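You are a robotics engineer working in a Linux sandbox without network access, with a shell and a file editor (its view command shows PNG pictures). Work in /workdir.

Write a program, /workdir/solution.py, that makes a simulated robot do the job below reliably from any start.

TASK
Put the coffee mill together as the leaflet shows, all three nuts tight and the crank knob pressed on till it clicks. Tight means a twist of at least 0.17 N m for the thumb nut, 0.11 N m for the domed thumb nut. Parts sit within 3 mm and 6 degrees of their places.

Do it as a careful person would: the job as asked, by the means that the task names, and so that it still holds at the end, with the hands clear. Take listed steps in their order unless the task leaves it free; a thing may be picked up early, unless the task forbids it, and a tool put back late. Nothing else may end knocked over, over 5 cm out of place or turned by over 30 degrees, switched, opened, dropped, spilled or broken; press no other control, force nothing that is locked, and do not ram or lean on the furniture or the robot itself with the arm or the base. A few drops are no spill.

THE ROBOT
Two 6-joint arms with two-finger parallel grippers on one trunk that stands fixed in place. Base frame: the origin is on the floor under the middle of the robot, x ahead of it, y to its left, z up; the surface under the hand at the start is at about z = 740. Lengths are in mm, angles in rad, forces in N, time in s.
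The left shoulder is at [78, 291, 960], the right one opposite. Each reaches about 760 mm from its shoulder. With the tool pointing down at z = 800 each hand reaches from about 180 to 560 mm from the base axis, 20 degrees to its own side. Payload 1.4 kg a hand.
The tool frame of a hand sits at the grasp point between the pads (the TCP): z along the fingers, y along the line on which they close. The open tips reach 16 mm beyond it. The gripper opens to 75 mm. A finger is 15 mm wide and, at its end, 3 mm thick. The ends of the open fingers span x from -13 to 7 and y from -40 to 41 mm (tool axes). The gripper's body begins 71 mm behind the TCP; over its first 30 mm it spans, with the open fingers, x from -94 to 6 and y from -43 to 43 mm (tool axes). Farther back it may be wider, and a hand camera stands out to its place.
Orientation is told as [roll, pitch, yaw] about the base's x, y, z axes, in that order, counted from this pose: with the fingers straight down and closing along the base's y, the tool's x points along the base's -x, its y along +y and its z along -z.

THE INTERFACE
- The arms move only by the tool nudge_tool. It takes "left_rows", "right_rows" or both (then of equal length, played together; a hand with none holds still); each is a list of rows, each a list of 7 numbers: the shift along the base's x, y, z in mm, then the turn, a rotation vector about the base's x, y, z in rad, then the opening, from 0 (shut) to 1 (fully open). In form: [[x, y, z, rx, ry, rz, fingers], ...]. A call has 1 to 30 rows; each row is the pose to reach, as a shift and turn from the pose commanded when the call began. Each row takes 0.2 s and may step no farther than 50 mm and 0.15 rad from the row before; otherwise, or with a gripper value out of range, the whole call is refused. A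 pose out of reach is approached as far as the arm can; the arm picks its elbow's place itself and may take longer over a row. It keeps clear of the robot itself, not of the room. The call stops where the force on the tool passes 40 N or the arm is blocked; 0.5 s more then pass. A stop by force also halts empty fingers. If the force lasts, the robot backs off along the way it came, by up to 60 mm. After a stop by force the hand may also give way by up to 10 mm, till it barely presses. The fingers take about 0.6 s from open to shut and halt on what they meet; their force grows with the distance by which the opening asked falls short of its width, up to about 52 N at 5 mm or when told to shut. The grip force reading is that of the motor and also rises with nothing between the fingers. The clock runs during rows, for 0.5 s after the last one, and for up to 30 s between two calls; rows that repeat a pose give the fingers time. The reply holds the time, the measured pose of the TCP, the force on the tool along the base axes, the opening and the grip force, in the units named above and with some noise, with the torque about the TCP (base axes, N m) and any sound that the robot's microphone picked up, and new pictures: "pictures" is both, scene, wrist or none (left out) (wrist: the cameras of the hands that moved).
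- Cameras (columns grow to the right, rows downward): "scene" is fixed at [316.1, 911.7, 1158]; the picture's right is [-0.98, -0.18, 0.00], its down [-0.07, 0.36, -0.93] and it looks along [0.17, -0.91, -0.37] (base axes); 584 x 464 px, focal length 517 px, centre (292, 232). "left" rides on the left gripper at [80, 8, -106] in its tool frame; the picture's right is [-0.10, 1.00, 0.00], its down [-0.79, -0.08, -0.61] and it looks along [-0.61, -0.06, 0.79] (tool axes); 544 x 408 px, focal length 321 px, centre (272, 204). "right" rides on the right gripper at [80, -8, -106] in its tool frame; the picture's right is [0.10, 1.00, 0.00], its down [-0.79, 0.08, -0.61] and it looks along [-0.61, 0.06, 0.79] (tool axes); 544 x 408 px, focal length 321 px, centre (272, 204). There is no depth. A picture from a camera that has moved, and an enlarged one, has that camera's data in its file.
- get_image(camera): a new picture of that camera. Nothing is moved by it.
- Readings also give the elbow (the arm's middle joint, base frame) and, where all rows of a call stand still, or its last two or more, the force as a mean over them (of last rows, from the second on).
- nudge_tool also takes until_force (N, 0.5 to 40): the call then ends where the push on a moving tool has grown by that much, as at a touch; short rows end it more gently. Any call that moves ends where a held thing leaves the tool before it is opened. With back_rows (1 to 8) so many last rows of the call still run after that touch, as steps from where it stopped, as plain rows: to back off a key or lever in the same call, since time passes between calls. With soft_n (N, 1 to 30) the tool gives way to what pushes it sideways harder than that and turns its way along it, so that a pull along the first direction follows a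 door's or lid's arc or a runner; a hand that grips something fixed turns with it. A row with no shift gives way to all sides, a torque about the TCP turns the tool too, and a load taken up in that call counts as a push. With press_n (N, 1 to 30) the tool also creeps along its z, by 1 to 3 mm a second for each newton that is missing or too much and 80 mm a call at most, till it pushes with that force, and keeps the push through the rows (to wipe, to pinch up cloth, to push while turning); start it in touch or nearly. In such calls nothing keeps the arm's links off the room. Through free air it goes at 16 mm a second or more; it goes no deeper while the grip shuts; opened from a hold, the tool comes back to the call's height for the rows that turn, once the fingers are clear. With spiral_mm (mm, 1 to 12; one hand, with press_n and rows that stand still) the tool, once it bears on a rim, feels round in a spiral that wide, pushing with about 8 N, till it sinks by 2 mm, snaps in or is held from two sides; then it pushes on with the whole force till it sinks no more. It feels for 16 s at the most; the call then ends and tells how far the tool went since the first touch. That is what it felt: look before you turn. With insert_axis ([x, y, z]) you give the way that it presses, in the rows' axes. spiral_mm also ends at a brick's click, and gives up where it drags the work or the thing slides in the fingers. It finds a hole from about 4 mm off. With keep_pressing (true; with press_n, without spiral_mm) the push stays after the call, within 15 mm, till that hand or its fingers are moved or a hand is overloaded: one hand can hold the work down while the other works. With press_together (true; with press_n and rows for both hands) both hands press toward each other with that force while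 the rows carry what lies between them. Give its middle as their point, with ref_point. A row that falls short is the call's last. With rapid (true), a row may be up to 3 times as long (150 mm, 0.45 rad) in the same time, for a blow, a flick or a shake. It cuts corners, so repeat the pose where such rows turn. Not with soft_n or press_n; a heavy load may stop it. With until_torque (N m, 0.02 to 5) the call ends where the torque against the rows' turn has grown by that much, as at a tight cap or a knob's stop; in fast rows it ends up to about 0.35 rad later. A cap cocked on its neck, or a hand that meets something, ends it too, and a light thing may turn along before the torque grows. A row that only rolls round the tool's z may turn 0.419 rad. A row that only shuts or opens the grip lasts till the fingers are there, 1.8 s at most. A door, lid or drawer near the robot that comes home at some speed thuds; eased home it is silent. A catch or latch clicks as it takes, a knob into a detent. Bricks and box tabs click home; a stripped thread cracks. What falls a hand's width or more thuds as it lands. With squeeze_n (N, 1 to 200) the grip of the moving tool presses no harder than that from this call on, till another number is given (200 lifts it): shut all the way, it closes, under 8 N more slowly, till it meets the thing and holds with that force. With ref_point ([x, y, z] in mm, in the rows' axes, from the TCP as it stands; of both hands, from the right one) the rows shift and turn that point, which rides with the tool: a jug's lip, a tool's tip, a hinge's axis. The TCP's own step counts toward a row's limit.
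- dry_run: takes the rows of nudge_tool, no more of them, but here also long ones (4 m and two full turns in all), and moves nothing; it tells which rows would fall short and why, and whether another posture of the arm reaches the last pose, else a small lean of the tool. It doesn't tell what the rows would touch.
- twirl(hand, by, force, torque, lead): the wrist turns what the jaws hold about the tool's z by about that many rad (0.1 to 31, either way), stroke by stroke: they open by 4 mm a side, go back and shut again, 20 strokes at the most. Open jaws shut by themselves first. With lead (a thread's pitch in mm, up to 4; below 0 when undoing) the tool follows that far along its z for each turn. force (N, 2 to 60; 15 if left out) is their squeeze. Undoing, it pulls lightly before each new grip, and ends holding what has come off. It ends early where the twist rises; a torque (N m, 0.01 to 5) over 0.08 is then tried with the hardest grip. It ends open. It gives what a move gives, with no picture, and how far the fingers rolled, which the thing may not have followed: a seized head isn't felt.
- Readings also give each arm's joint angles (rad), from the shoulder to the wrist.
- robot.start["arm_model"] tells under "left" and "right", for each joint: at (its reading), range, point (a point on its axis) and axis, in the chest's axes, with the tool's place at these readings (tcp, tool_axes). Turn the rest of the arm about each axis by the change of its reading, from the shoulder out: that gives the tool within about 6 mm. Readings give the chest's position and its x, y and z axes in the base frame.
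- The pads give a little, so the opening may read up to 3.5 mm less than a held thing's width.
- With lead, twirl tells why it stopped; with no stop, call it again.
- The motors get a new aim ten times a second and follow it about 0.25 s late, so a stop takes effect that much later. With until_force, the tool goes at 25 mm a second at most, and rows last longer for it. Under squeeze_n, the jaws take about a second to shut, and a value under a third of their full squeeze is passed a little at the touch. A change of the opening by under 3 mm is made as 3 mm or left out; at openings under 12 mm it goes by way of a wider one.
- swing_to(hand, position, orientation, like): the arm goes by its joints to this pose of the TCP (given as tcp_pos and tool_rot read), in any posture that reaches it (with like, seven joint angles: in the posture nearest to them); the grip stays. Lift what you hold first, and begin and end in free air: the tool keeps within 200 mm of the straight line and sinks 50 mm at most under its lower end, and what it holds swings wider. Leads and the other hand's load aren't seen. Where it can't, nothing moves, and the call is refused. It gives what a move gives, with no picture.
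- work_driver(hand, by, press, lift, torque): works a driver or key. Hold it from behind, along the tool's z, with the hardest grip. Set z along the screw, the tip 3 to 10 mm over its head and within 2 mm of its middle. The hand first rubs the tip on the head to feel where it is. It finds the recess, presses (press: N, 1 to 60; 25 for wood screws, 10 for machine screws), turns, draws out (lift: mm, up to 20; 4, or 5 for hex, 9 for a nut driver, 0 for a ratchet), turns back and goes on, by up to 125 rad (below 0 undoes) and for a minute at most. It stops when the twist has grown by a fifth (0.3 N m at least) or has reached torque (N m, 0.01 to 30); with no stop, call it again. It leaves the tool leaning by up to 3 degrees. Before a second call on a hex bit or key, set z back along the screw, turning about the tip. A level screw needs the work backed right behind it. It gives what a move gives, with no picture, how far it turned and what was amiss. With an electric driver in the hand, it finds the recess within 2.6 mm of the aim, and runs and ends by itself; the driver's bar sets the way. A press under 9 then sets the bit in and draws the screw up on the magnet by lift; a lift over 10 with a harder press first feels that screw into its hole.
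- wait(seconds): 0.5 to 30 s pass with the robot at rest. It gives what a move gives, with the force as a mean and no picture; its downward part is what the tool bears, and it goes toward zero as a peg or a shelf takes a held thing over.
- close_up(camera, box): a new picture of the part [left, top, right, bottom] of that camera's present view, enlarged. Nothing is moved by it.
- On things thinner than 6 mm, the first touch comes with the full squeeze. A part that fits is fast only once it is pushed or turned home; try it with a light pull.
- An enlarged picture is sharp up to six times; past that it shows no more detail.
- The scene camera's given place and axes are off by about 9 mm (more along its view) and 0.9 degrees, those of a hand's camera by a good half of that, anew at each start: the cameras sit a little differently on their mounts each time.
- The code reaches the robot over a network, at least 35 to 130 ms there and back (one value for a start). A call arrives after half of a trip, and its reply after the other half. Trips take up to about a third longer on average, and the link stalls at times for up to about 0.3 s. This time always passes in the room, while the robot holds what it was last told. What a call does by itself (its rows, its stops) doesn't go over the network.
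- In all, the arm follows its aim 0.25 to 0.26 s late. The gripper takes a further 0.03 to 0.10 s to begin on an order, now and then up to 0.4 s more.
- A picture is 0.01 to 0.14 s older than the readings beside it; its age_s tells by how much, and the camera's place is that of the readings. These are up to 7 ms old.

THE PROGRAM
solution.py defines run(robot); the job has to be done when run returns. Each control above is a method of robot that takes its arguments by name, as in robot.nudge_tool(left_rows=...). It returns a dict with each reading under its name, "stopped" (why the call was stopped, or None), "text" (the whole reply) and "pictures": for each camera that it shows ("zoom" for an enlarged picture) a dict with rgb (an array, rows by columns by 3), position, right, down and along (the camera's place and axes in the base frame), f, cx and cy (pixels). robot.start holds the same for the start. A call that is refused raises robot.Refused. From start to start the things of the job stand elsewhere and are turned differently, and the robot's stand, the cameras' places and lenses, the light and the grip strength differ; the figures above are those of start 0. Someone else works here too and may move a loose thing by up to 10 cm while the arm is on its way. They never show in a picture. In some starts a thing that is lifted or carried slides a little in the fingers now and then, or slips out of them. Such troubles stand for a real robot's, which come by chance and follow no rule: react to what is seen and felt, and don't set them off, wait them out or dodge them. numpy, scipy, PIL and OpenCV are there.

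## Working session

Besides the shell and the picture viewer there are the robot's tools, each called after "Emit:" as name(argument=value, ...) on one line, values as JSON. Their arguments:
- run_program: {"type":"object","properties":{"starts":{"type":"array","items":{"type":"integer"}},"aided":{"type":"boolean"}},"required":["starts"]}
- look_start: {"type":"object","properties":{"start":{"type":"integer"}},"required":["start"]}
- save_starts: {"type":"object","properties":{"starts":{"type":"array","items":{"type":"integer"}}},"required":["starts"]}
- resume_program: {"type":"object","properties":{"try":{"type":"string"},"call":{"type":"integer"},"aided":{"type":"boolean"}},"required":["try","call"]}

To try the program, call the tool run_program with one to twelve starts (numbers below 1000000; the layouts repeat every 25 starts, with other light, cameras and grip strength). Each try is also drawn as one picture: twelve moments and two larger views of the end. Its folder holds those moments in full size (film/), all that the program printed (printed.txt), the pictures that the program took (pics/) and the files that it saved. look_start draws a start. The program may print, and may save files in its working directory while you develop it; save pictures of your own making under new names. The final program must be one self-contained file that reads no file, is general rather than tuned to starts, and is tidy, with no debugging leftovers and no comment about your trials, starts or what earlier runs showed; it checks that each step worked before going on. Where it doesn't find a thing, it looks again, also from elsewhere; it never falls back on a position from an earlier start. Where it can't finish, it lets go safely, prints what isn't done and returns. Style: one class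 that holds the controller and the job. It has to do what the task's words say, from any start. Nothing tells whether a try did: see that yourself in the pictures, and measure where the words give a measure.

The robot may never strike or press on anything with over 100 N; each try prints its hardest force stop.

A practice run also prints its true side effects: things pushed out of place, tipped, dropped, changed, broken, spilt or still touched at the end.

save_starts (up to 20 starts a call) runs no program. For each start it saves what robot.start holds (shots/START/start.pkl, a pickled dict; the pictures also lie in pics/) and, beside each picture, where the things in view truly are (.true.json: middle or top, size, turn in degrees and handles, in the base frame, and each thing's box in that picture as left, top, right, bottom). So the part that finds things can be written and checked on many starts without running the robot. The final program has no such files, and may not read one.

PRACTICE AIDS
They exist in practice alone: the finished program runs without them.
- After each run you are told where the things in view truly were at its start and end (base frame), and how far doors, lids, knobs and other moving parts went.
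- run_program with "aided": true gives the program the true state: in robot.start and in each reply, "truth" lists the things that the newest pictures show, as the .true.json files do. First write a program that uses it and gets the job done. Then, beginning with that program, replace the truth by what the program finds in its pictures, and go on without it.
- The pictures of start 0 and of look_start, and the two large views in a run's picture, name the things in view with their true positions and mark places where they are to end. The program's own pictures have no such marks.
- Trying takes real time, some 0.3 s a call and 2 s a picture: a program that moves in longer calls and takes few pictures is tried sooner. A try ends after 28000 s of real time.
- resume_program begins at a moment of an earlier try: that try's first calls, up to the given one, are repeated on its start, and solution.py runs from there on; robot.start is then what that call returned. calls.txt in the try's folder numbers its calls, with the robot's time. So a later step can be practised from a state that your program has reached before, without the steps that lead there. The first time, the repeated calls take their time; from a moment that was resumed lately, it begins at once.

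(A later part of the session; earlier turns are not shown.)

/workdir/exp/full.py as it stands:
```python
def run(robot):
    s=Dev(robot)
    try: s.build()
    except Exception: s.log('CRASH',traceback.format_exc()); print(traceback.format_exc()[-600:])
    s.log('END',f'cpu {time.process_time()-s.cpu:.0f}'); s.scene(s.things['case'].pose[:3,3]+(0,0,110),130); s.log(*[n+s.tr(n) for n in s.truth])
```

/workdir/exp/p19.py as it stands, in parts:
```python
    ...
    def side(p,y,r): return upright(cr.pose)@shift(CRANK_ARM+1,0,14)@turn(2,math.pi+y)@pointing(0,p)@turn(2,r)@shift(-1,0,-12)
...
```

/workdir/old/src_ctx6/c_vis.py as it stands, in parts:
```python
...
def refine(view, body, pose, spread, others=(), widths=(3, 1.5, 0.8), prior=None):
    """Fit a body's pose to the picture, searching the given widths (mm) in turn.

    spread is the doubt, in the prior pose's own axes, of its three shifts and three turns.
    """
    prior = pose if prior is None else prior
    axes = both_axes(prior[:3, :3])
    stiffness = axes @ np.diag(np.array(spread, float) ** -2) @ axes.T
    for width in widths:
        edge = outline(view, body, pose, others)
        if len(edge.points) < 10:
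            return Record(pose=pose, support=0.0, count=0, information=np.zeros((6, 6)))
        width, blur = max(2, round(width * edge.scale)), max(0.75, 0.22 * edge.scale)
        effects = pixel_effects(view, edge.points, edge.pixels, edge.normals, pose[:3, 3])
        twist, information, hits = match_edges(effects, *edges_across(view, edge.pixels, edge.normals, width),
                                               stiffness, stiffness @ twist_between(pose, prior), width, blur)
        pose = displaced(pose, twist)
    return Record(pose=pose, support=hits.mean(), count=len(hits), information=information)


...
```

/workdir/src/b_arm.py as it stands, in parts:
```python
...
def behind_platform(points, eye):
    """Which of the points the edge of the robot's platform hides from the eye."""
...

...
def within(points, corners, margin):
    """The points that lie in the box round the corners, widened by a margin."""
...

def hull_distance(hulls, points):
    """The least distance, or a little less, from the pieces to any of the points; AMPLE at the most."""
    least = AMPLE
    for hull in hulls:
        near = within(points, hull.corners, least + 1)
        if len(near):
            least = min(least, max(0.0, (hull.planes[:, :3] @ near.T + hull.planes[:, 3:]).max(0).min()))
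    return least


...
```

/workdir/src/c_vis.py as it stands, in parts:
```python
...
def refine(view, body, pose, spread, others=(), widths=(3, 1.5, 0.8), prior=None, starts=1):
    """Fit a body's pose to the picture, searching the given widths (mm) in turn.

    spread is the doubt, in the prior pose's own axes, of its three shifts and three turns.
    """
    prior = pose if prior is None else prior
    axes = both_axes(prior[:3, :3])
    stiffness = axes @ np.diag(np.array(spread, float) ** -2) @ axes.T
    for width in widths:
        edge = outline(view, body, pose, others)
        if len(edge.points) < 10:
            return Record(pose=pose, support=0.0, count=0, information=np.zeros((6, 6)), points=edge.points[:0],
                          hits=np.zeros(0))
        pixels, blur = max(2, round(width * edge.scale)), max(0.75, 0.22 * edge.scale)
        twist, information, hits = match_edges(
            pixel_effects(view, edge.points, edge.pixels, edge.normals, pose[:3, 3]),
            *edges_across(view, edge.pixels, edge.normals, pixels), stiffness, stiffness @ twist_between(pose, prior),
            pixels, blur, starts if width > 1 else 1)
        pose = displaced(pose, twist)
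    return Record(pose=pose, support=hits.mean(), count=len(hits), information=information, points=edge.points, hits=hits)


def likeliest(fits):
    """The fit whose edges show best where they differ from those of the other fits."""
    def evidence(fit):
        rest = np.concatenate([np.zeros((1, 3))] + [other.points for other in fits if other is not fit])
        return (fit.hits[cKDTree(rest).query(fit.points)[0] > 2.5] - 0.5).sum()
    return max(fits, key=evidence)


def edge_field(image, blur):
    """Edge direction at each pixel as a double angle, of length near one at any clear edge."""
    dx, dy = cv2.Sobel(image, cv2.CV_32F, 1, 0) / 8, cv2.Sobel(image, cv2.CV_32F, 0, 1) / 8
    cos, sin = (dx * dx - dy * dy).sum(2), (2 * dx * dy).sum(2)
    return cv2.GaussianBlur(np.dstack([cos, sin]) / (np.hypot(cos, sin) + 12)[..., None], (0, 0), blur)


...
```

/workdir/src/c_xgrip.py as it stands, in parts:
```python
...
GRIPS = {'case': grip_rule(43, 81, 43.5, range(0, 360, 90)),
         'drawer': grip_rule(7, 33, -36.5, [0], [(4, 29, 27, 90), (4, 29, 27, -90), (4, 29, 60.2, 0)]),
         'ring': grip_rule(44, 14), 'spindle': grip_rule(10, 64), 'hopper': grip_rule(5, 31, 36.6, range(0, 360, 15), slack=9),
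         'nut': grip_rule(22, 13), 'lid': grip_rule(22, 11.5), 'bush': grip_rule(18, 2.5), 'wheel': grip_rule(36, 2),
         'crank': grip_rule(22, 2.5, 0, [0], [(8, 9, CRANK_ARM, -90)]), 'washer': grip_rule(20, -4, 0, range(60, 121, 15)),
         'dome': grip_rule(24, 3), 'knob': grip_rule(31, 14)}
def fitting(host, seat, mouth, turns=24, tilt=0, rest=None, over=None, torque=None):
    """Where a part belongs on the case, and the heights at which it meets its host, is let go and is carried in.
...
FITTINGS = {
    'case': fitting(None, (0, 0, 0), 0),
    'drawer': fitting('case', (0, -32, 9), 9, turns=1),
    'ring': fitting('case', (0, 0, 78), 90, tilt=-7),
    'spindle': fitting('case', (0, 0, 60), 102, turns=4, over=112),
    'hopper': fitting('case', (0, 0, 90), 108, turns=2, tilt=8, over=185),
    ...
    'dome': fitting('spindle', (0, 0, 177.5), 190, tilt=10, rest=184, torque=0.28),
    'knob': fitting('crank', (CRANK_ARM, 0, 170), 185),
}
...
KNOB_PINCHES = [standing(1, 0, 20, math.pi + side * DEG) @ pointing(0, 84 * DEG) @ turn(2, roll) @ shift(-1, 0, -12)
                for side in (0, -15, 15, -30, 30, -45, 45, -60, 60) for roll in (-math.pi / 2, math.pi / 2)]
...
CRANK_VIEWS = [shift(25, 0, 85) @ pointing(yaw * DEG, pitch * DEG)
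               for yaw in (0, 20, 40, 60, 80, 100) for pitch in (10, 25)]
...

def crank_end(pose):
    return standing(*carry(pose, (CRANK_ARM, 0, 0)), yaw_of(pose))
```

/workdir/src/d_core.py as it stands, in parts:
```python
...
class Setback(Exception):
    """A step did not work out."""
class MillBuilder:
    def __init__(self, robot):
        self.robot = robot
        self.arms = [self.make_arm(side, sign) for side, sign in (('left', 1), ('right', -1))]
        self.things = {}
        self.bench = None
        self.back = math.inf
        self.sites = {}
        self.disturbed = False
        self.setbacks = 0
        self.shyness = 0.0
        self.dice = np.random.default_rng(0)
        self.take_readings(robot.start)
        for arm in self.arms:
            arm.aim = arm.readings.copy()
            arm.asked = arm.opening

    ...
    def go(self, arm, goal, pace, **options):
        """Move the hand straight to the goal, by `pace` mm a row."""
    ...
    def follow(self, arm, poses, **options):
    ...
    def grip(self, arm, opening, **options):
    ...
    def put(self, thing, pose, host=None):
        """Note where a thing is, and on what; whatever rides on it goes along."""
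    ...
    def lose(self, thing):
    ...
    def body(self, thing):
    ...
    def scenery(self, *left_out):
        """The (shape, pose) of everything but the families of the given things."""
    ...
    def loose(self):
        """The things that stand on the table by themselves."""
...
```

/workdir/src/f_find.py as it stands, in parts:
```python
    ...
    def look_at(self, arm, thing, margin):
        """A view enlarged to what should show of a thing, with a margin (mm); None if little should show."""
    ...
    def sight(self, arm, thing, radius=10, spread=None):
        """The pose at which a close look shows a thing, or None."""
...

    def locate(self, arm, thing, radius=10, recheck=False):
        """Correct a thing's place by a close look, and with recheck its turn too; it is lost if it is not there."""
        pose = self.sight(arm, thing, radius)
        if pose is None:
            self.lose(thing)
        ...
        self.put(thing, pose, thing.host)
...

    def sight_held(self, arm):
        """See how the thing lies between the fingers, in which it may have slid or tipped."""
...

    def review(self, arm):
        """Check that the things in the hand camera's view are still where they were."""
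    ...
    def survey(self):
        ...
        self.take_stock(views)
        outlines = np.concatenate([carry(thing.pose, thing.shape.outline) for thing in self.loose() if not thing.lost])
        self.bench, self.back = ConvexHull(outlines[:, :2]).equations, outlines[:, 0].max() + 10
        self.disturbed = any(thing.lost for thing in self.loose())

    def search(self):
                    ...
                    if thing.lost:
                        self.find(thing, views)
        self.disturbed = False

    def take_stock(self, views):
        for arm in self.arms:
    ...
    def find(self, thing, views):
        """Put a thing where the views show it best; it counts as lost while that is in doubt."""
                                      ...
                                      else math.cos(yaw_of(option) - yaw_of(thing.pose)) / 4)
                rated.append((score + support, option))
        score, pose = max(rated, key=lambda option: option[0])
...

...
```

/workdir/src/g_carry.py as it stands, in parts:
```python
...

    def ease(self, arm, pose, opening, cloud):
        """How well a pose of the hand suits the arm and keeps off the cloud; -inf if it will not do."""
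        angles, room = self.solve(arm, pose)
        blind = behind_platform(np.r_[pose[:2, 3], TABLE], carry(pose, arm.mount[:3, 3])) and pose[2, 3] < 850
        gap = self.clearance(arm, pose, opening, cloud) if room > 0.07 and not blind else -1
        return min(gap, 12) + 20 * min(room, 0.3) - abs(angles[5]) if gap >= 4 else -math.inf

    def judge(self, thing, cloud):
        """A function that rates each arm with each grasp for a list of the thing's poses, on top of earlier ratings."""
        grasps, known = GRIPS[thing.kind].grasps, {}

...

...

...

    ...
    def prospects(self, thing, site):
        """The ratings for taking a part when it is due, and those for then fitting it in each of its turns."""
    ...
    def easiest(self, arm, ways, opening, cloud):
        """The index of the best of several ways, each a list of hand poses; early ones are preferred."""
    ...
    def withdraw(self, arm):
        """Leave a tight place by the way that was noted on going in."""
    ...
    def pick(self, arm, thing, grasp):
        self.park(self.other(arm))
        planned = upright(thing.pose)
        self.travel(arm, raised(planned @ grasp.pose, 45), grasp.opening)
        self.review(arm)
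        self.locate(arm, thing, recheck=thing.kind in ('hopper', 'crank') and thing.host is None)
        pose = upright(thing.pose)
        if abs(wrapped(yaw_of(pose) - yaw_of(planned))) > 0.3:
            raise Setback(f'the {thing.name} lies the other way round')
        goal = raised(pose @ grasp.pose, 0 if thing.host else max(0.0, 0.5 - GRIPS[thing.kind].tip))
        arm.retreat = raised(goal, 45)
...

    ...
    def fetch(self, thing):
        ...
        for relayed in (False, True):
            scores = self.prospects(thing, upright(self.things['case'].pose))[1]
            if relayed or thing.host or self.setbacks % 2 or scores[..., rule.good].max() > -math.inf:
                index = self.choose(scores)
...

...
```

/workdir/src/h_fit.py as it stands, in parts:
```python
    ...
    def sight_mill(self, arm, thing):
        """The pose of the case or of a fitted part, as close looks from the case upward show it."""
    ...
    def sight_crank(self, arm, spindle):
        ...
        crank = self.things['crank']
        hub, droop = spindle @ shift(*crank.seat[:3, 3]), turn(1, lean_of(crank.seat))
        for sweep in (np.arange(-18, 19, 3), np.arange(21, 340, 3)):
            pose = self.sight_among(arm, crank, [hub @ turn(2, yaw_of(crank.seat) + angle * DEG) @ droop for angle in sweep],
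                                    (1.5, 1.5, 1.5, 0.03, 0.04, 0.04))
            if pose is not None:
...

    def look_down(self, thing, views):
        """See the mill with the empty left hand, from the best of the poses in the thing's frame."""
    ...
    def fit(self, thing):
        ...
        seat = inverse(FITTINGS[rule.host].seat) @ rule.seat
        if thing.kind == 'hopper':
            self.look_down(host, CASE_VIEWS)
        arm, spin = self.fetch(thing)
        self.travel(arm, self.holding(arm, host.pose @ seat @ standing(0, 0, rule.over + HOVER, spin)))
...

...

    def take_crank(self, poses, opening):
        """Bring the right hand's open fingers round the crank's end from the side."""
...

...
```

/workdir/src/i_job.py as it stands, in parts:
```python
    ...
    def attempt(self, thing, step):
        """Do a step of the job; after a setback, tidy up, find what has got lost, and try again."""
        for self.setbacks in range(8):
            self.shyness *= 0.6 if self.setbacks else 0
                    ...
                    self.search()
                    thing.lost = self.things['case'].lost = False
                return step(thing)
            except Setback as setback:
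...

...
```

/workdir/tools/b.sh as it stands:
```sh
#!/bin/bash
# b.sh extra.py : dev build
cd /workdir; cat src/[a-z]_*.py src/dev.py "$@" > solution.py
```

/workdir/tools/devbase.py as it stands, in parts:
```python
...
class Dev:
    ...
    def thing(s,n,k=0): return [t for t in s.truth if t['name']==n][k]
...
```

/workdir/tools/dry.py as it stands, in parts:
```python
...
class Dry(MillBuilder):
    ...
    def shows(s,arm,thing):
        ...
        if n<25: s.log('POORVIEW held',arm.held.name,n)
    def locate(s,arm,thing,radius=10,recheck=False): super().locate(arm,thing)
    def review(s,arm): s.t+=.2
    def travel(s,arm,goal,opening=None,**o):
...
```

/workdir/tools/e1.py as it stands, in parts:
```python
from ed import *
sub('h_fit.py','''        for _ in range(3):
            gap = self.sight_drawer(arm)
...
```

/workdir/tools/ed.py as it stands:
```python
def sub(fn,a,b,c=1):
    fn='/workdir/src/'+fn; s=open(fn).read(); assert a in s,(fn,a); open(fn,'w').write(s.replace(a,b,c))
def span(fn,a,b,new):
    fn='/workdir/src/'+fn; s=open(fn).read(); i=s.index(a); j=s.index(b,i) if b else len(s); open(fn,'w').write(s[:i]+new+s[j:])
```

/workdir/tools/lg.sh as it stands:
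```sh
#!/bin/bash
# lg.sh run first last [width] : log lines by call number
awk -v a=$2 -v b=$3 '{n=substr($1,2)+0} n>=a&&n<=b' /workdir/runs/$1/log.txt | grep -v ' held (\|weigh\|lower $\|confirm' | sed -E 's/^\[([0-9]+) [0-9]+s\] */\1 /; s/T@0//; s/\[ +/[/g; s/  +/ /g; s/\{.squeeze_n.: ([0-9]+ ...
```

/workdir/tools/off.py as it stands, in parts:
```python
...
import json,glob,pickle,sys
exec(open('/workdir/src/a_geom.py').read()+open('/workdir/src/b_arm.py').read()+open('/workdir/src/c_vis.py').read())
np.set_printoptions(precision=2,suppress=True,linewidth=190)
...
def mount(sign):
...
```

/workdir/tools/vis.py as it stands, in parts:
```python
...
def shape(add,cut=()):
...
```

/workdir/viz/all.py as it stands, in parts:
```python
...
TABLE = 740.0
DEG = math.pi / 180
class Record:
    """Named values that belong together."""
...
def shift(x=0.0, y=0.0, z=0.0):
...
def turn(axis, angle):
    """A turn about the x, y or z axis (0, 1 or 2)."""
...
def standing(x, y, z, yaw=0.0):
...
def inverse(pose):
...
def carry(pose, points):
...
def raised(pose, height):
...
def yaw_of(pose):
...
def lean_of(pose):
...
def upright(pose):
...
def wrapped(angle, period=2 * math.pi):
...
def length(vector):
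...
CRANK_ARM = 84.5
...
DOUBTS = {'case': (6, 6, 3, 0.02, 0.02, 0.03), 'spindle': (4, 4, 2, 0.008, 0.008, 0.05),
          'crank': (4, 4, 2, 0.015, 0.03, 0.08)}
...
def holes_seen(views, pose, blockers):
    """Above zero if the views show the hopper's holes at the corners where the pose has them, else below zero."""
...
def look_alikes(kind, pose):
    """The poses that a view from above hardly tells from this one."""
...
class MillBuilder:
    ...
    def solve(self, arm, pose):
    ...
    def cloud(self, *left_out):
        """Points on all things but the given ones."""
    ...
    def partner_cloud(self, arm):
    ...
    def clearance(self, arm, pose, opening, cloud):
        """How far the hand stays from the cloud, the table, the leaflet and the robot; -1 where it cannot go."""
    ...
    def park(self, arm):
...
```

```bash
cd /workdir/tools; cat > e2.py <<'E'
from ed import *
span('c_vis.py','def likeliest(fits):','def edge_field(','')
sub('c_vis.py','''            return Record(pose=pose, support=0.0, count=0, information=np.zeros((6, 6)), points=edge.points[:0],
                          hits=np.zeros(0))
''','''            return Record(pose=pose, support=0.0, count=0, information=np.zeros((6, 6)))
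''')
sub('c_vis.py',', information=information, points=edge.points, hits=hits)',', information=information)')
span('f_find.py','    def locate(self','    def sight_held(','''    def locate(self, arm, thing, radius=10):
        """Correct a thing's place by a close look; it is lost if it is not there."""
        pose = self.sight(arm, thing, radius)
        if pose is None:
            self.lose(thing)
            raise Setback(f'the {thing.name} is not where it was')
        thing.lost = False
        self.put(thing, pose, thing.host)

    def check_turn(self, arm, thing):
        """See that the hopper's holes, or the crank's ends, lie as they are thought to."""
        view, others = self.look_at(arm, thing, 5), self.scenery(thing)
        poses = look_alikes(thing.kind, thing.pose)[:2]
        marks = [holes_seen([view], pose, others) / 4 if thing.kind == 'hopper'
                 else refine(view, self.body(thing), pose, DOUBTS['crank'], others).support for pose in poses]
        if marks[1] > marks[0] + 0.05:
            self.put(thing, poses[1])
            raise Setback(f'the {thing.name} lies the other way round')

''')
sub('g_carry.py','''        planned = upright(thing.pose)
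        self.travel(arm, raised(planned @ grasp.pose, 45), grasp.opening)
        self.review(arm)
        self.locate(arm, thing, recheck=thing.kind in ('hopper', 'crank') and thing.host is None)
        pose = upright(thing.pose)
        if abs(wrapped(yaw_of(pose) - yaw_of(planned))) > 0.3:
            raise Setback(f'the {thing.name} lies the other way round')
''','''        self.travel(arm, raised(upright(thing.pose) @ grasp.pose, 45), grasp.opening)
        self.review(arm)
        self.locate(arm, thing)
        if thing.kind in ('hopper', 'crank') and thing.host is None:
            self.check_turn(arm, thing)
        pose = upright(thing.pose)
''')
sub('f_find.py','''                rated.append((score + support, option))''','''                if thing.kind == 'hopper':
                    support += 0.1 * holes_seen(views, option, others)
                rated.append((score + support, option))''')
sub('f_find.py','''        outlines = np.concatenate([carry(thing.pose, thing.shape.outline) for thing in self.loose() if not thing.lost])
        self.bench, self.back = ConvexHull(outlines[:, :2]).equations, outlines[:, 0].max() + 10
        self.disturbed = any(thing.lost for thing in self.loose())
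''','''        self.widen_bench()
        self.disturbed = any(thing.lost for thing in self.loose())

    def widen_bench(self):
        """Note the stretch of table that things have been found on, and how far back it goes."""
        self.seen += [carry(thing.pose, thing.shape.outline)[:, :2] for thing in self.loose() if not thing.lost]
        hull = ConvexHull(np.concatenate(self.seen))
        self.bench, self.back = hull.equations, hull.max_bound[0] + 10
''')
sub('f_find.py','''                        self.find(thing, views)
        self.disturbed = False
''','''                        self.find(thing, views)
        self.widen_bench()
        self.disturbed = False
''')
sub('d_core.py','''        self.bench = None
''','''        self.seen = []
        self.bench = None
''')
sub('i_job.py','''                    thing.lost = self.things['case'].lost = False
''','')
# knob
sub('c_xgrip.py',"'knob': fitting('crank', (CRANK_ARM, 0, 170), 185),","'knob': fitting('crank', (CRANK_ARM, 0, 170), 185, tilt=10, rest=171),")
sub('c_xgrip.py','''def crank_end(pose):''','''def awkwardness(name):
    """A handicap for each turn and grasp: the knob goes on best where the camera sees the crank from the side."""
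    rule, grasps = FITTINGS[name], GRIPS[name.split()[-1]].grasps
    return 16 * (name == 'knob') * np.abs([[[(turn(2, spin) @ grasp.pose)[1, 1] for grasp in grasps]]
                                           for spin in rule.turns])


def crank_end(pose):''')
sub('g_carry.py',"scores = self.prospects(thing, upright(self.things['case'].pose))[1]\n","scores = self.prospects(thing, upright(self.things['case'].pose))[1] - awkwardness(thing.name)\n")
sub('h_fit.py',"hub, droop = spindle @ shift(*crank.seat[:3, 3]), turn(1, lean_of(crank.seat))","hub, droop = spindle @ shift(*crank.seat[:3, 3]), turn(1, (4.5 if self.things['dome'].done else 9) * DEG)")
sub('h_fit.py',"(1.5, 1.5, 1.5, 0.03, 0.04, 0.04))","(1.5, 1.5, 1.5, 0.03, 0.02, 0.04))")
span('h_fit.py','    def take_crank(self',None,'''    def take_crank(self, poses, opening, swing=0.0):
        """Bring the right hand's open fingers round the crank's end from the side, so that they can swing it."""
        arm, crank = self.arms[1], self.things['crank']
        ends = [crank_end(crank.pose @ turn(2, angle)) for angle in (0, swing)]
        index = self.easiest(arm, [[end @ pose @ shift(z=back) for end in ends for back in (0, -50)] for pose in poses],
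                             opening, np.r_[self.cloud(crank), self.partner_cloud(arm)])
        if index is None:
            raise Setback('the right hand cannot reach the crank')
        self.travel(arm, ends[0] @ poses[index] @ shift(z=-50), opening)
        goal = crank_end(self.sight_mill(arm, crank)) @ poses[index]
        arm.retreat = goal @ shift(z=-50)
        self.go(arm, goal @ shift(z=-30), 8)
        self.go(arm, goal, 5)

    def ease_crank(self, swing):
        """Swing the pinched crank, lift it level, and let it sink gently on to its bearing."""
        arm, crank = self.arms[1], self.things['crank']
        hub, hand = standing(*crank.pose[:3, 3]), self.hand(arm)
        shares = np.linspace(0, 1, 5 + int(abs(swing) / 0.04))[1:]
        swings = [hub @ turn(2, swing * share) @ inverse(hub) for share in shares]
        self.follow(arm, [raised(move @ hand, 9 * share) for move, share in zip(swings, shares)], touching=True)
        arm.retreat = raised(swings[-1] @ arm.retreat, 4)
        self.put(crank.host, swings[-1] @ crank.host.pose, crank.host.host)
        for opening in (45, 49, 53, 58, 70):
            self.grip(arm, opening)
        self.withdraw(arm)

    def press_knob(self):
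        """Squeeze the knob and the crank together till they click, and point the crank as the leaflet shows."""
        left, right = self.arms
        case, crank, knob = (self.things[name] for name in ('case', 'crank', 'knob'))
        for _ in range(4):
            self.look_down(crank, CRANK_VIEWS)
            error = wrapped(yaw_of(case.pose) - yaw_of(crank.pose))
            crank.done = abs(error) < 3 * DEG
            if knob.done and crank.done:
                return
            swing = np.clip(error, -0.35, 0.35) * 0.7 ** self.setbacks
            self.park(left)
            self.take_crank(KNOB_PINCHES, 70, swing)
            for squeeze in (15, 25, 35, 200):
                knob.done |= 'snap' in (self.grip(right, 0, squeeze_n=squeeze).get('heard') or '')
                if knob.done:
                    break
            if right.opening < 30:
                raise Setback('the knob is not on the crank')
            self.ease_crank(swing)
        raise Setback('the crank does not stay pointed' if knob.done else 'the knob does not click')
''')
E
python e2.py; sed -i 's/def locate(s,arm,thing,radius=10,recheck=False): super().locate(arm,thing)/def check_turn(s,arm,thing): pass/' dry.py; sed -n 70,100p dry.py
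```

```text
        try: r=getattr(MillBuilder,name)(s,*a,**k)
        finally: s.depth-=1
        if result: s.log(name,'->',result(r))
        return r
    setattr(Dry,name,wrapper)
tr('set_down',lambda s,arm,p,h=None:ps(p)); tr('let_go',lambda s,arm,*a:hs(s.hand(arm))); tr('relay',lambda s,t:t.name)
tr('choose_site',None,ps); tr('choose_dock',None,ps); tr('free_arc',None,lambda r:np.array(r)/DEG); tr('slide_on',lambda s,*a:'')
def setup(n,cls=Dry):
    s,views,T,pegs=loadsv(n,cls); d=pickle.load(open(f'/workdir/viz/cal{n}.pkl','rb')); s.lines=[]; s.c0=time.process_time()
    s.things=d['things']
    for t in s.things.values(): t.fitted=False
    for a,c in zip(s.arms,d['cal']): a.calibration=c; a.aim=a.readings.copy(); a.asked=a.opening
    for t in s.loose():
        t.shape=SHAPES[t.kind]
        k={'first nut':'nut','second nut':'nut2'}.get(t.name,t.name)
        if k in T: s.put(t,d['M']@T[k])
        t.lost=False
    o=np.concatenate([carry(t.pose,t.shape.outline) for t in s.loose()])
    s.bench,s.back=ConvexHull(o[:,:2]).equations,o[:,0].max()+10
    return s
if __name__=='__main__':
  for n in [int(a) for a in sys.argv[1:] if a!='-v']:
    s=setup(n); s.log('case',ps(s.things['case'].pose)); b=io.StringIO()
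    try:
        with contextlib.redirect_stdout(b): s.build()
    except Exception: s.log('CRASH',traceback.format_exc()[-900:] if getattr(s,'nset',0)<5 else 'too many')
    open(f'/workdir/viz/dry{n}.txt','w').write('\n'.join(s.lines))
    c=lambda k:sum(k in l for l in s.lines)
    print(n,f'{s.t:.0f}s cpu{time.process_time()-s.c0:.0f}','relays',c('relay'),'casemoves',c(' case ('),'setbacks',c('SETBACK'),'poor',c('POORVIEW'),'crash',c('CRASH'),b.getvalue().split('\n')[-2:][0][:70],flush=True)
```

```bash
cd /workdir; tools/lg.sh 045_start100 25 326 140 | grep -v 'find second\|see . .*\*\|let_go\|grip \|scan\|sight_drawer\|set_down' | head -75; tail -1 runs/045_start100/log.txt | cut -c1-600
```

```text
50 put_drawer_in 
50 choose_site -> (356.0,182.0,740.0 y-126.0 t0.0,0.0)
50 choose_dock -> (356.0,182.0,740.0 y-126.0 t0.0,0.0)
50 relay lid
50 pick left lid (341,295,768 y-0 p13)
53 see l lid 0.94/559 (339.1,294.9,742.7 y0.0 t0.3,-0.3) (353,297,740 y176 t0)
67 see l lid 0.87/546 (419.2,408.0,743.5 y15.0 t0.2,-0.5) (431,410,740 y-169 t0)
67 relay wheel
67 pick left wheel (376,176,759 y-15 p13)
70 see l wheel 0.95/401 (375.2,176.2,742.9 y0.0 t-0.4,0.1) (389,178,740 y92 t0)
75 !! nudge_tool stopped in row 7 (left hand): the held thing left the tool; the commanded pose is now the measured one ['stopped in row 7 (
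75 SETBACK drawer stopped in row 7 (left hand): the held thing left the tool; the commanded pose is now the measured one < finish_drawer put
76 search ['wheel', 'second nut']
89 find wheel 176 (382.0,180.0,740.0 y0.0 t0.0,0.0) (393,180,740 y89 t0)
102 put_drawer_in 
102 choose_site -> (392.0,158.0,740.0 y-134.0 t0.0,0.0)
102 choose_dock -> (392.0,158.0,740.0 y-134.0 t0.0,0.0)
102 relay wheel
102 pick left wheel (381,182,759 y-60 p13)
106 see l wheel 0.94/397 (379.0,179.4,741.8 y-0.0 t-0.1,0.2) (393,180,740 y89 t0)
113 !! nudge_tool stopped in row 6 (left hand): the held thing left the tool; the commanded pose is now the measured one ['stopped in row 6 
113 SETBACK drawer stopped in row 6 (left hand): the held thing left the tool; the commanded pose is now the measured one < finish_drawer pu
114 search ['wheel', 'second nut']
127 find wheel 194 (360.0,278.0,740.0 y0.0 t0.0,0.0) (368,279,740 y88 t0)
140 put_drawer_in 
140 choose_site -> (404.0,158.0,740.0 y-86.0 t0.0,0.0)
140 choose_dock -> (404.0,158.0,740.0 y-86.0 t0.0,0.0)
140 relay bush
140 pick left bush (429,152,758 y-120 p0)
143 review bush 0.00/68 (429.3,153.2,740.0 y0.0 t0.0,0.0) (453,107,740 y-71 t0)
143 SETBACK drawer something has been moved < finish_drawer put_drawer_in dock_case stand_case relay pick review
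143 search ['second nut', 'bush']
156 find bush 156 (442.0,106.0,740.0 y0.0 t0.0,0.0) (453,107,740 y-71 t0)
169 put_drawer_in 
169 choose_site -> (356.0,182.0,740.0 y-126.0 t0.0,0.0)
169 choose_dock -> (356.0,182.0,740.0 y-126.0 t0.0,0.0)
169 relay wheel
169 pick left wheel (359,279,759 y-45 p13)
173 see l wheel 0.94/400 (354.1,278.1,742.4 y0.0 t-0.0,0.0) (368,279,740 y88 t0)
187 see l wheel 0.97/392 (369.1,334.9,743.1 y30.0 t-0.2,-0.1) (382,337,740 y118 t0)
187 pick left case (512,143,838 y-84 p25)
190 see l case 0.94/373 (554.5,145.9,742.0 y-173.5 t-0.0,0.1) (565,148,740 y-173 t0)
204 see l case 0.95/375 (353.8,183.0,743.3 y-126.0 t-0.1,0.2) (367,185,740 y-126 t0)
204 relay drawer
204 pick right drawer (274,-9,790 y0 p13)
208 see r drawer 0.70/922 (274.3,25.6,741.2 y0.2 t-0.1,-0.3) (289,30,740 y0 t0)
222 see r drawer 0.73/984 (287.1,26.3,741.9 y89.8 t0.3,-0.3) (300,30,740 y90 t0)
222 pick left drawer (324,25,790 y-90 p0)
226 see l drawer 0.70/990 (286.2,31.3,741.2 y90.0 t0.6,0.1) (300,30,740 y90 t0)
235 see l case 0.72/224 (353.8,183.8,743.9 y-125.9 t-0.0,0.5) (367,185,740 y-126 t0)
242 see l case 0.86/245 (361.2,168.2,745.5 y-127.5 t0.3,-0.1) (378,173,740 y-128 t0)
245 see l case 0.77/199 (364.9,169.4,744.3 y-127.9 t0.3,0.0) (378,173,740 y-128 t0)
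252 see l case 0.85/328 (362.3,169.8,743.5 y-128.1 t0.6,0.1) (378,173,740 y-128 t0)
261 see l case 0.72/768 (363.8,170.9,742.5 y-127.8 t0.2,-0.1) (378,173,740 y-128 t0)
263 see l case 0.78/763 (363.8,170.9,742.5 y-127.8 t0.2,-0.1) (378,173,740 y-128 t0)
263 shut_drawer 
265 see l case 0.85/779 (365.5,169.9,744.0 y-127.9 t0.1,-0.3) (378,173,740 y-128 t0)
267 see l case 0.85/771 (365.2,170.0,744.3 y-127.9 t0.2,-0.1) (378,173,740 y-128 t0)
273 see l case 0.77/670 (363.7,169.7,744.6 y-127.4 t0.2,0.3) (378,173,740 y-128 t0)
275 see l case 0.76/671 (363.5,169.6,744.6 y-127.5 t0.3,0.4) (378,173,740 y-128 t0)
275 ===== case cpu 154
275 choose_site -> (363.5,169.6,744.6 y-127.5 t0.0,0.0)
275 relay bush
275 pick left bush (443,106,758 y-30 p0)
278 see l bush 0.00/0 (439.5,103.9,739.3 y0.0 t0.0,0.0) (453,107,740 y-71 t0)
278 SETBACK case the bush is not where it was < finish_case settle_case stand_case relay pick locate
278 search ['second nut', 'bush']
291 find bush 68/63 LOST (678.0,164.0,740.0 y0.0 t0.0,0.0) (453,107,740 y-71 t0)
304 find bush 158 (444.0,104.0,740.0 y0.0 t0.0,0.0) (453,107,740 y-71 t0)
304 choose_site -> (332.0,158.0,740.0 y-118.0 t0.0,0.0)
304 pick left case (389,206,842 y-37 p13)
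308 see l case 0.89/490 (365.8,172.0,742.3 y-127.4 t-0.1,-0.3) (378,173,740 y-128 t0)
322 see l case 0.88/522 (331.9,158.2,743.2 y-118.0 t-0.1,0.3) (345,160,740 y-118 t0)
322 shut_drawer 
324 see l case 0.72/687 (330.6,157.9,744.3 y-117.9 t0.3,-0.2) (345,160,740 y-118 t0)
[582 1252s] caseT@0(346,158,740 y-117 t0) drawerT@0(318,173,750 y-117 t0) ringT@0(346,158,818 y126 t0) spindleT@0(346,158,800 y-28 t0) hopperT@0(345,158,830 y63 t0) lidT@0(431,410,740 y-169 t0) bushT@0(453,107,740 y-71 t0) wheelT@0(382,337,740 y118 t0) crankT@0(350,409,740 y85 t0) washerT@0(516,-78,773 y-83 t0) nutT@0(368,88,834 y2 t0)(690,-98,740 y-8 t0) domeT@0(369,-67,740 y-6 t0) knobT@0(301,-71,740 y166 t0)
```

```bash
cd /workdir/tools; OMP_NUM_THREADS=1 python dry.py 106 & OMP_NUM_THREADS=1 python dry.py 104; wait; for n in 104 106; do sed -n '/===== knob/,$p' ../viz/dry$n.txt | head; done
```

```text
106 1268s cpu39 relays 1 casemoves 1 setbacks 0 poor 0 crash 0 The coffee mill is put together.
104 1430s cpu85 relays 6 casemoves 2 setbacks 1 poor 2 crash 0 The coffee mill is put together.
[1330s c81]===== knob
[1330s c82]pick left knob (437,-46,771 y-33 p13)
[1357s c83]slide_on 
[1370s c83]let_go (325,57,928 y-28 p15)[1164s c34]===== knob
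[1164s c35]pick left knob (278,-184,771 y-71 p25)
[1191s c36]slide_on 
[1205s c36]let_go (289,16,928 y-36 p26)
```

```bash
cd /workdir/tools; grep -B3 -A2 'SETBACK\|POORVIEW' ../viz/dry104.txt | cut -c1-200; cat > e3.py <<'E'
from ed import *
span('g_carry.py','    def ease(self','    def judge(','''    def ease(self, arm, pose, opening, cloud):
        """How well a pose of the hand suits the arm, keeps off the cloud and sees the table; -inf if it will not do."""
        angles, room = self.solve(arm, pose)
        low, spot, eye = pose[2, 3] < 850, np.r_[pose[:2, 3], TABLE + 5], carry(pose, arm.mount[:3, 3])
        gap = self.clearance(arm, pose, opening, cloud) if room > 0.07 and not (low and behind_platform(spot, eye)) else -1
        if gap < 4:
            return -math.inf
        return min(gap, 12) + 20 * min(room, 0.3) - abs(angles[5]) - 6 * (low and crosses(spot, eye, cloud))

''')
sub('b_arm.py','''def hull_distance(''','''def crosses(start, end, cloud):
    """Whether the straight line between two points passes through the cloud."""
    near = within(cloud, np.array([start, end]), 4) - start
    return bool((np.linalg.norm(np.cross(near, end - start), axis=1) < 4 * length(end - start)).any())


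def hull_distance(''')
sub('i_job.py','for self.setbacks in range(8):','for self.setbacks in range(12):')
E
python e3.py
```

```text
[1076s c74]pick left dome (261,-22,760 y-60 p13)
[1101s c75]slide_on 
[1113s c75]let_go (368,138,940 y-28 p13)
[1127s c77]POORVIEW crank 0 right (331,8,905 y92 p84)
[1127s c77]POORVIEW crank 0 right (331,8,905 y92 p84)
[1127s c77]SETBACK dome the crank does not show < finish_part tighten take_crank sight_mill sight_crank
[1151s c79]free_arc -> [-71.3  89.1]
[1330s c81]===== knob
```

```bash
cd /workdir/tools; OMP_NUM_THREADS=1 python dry.py 100 108 & OMP_NUM_THREADS=1 python dry.py 103 109; wait; cd ..; tools/b.sh exp/full.py; python -c "import ast;ast.parse(open('solution.py').read())"
```

```text
100 1331s cpu69 relays 3 casemoves 2 setbacks 0 poor 0 crash 0 The coffee mill is put together.
103 1306s cpu70 relays 3 casemoves 2 setbacks 0 poor 0 crash 0 The coffee mill is put together.
108 1258s cpu66 relays 2 casemoves 1 setbacks 0 poor 0 crash 0 The coffee mill is put together.
109 1338s cpu81 relays 2 casemoves 2 setbacks 0 poor 0 crash 0 The coffee mill is put together.
```

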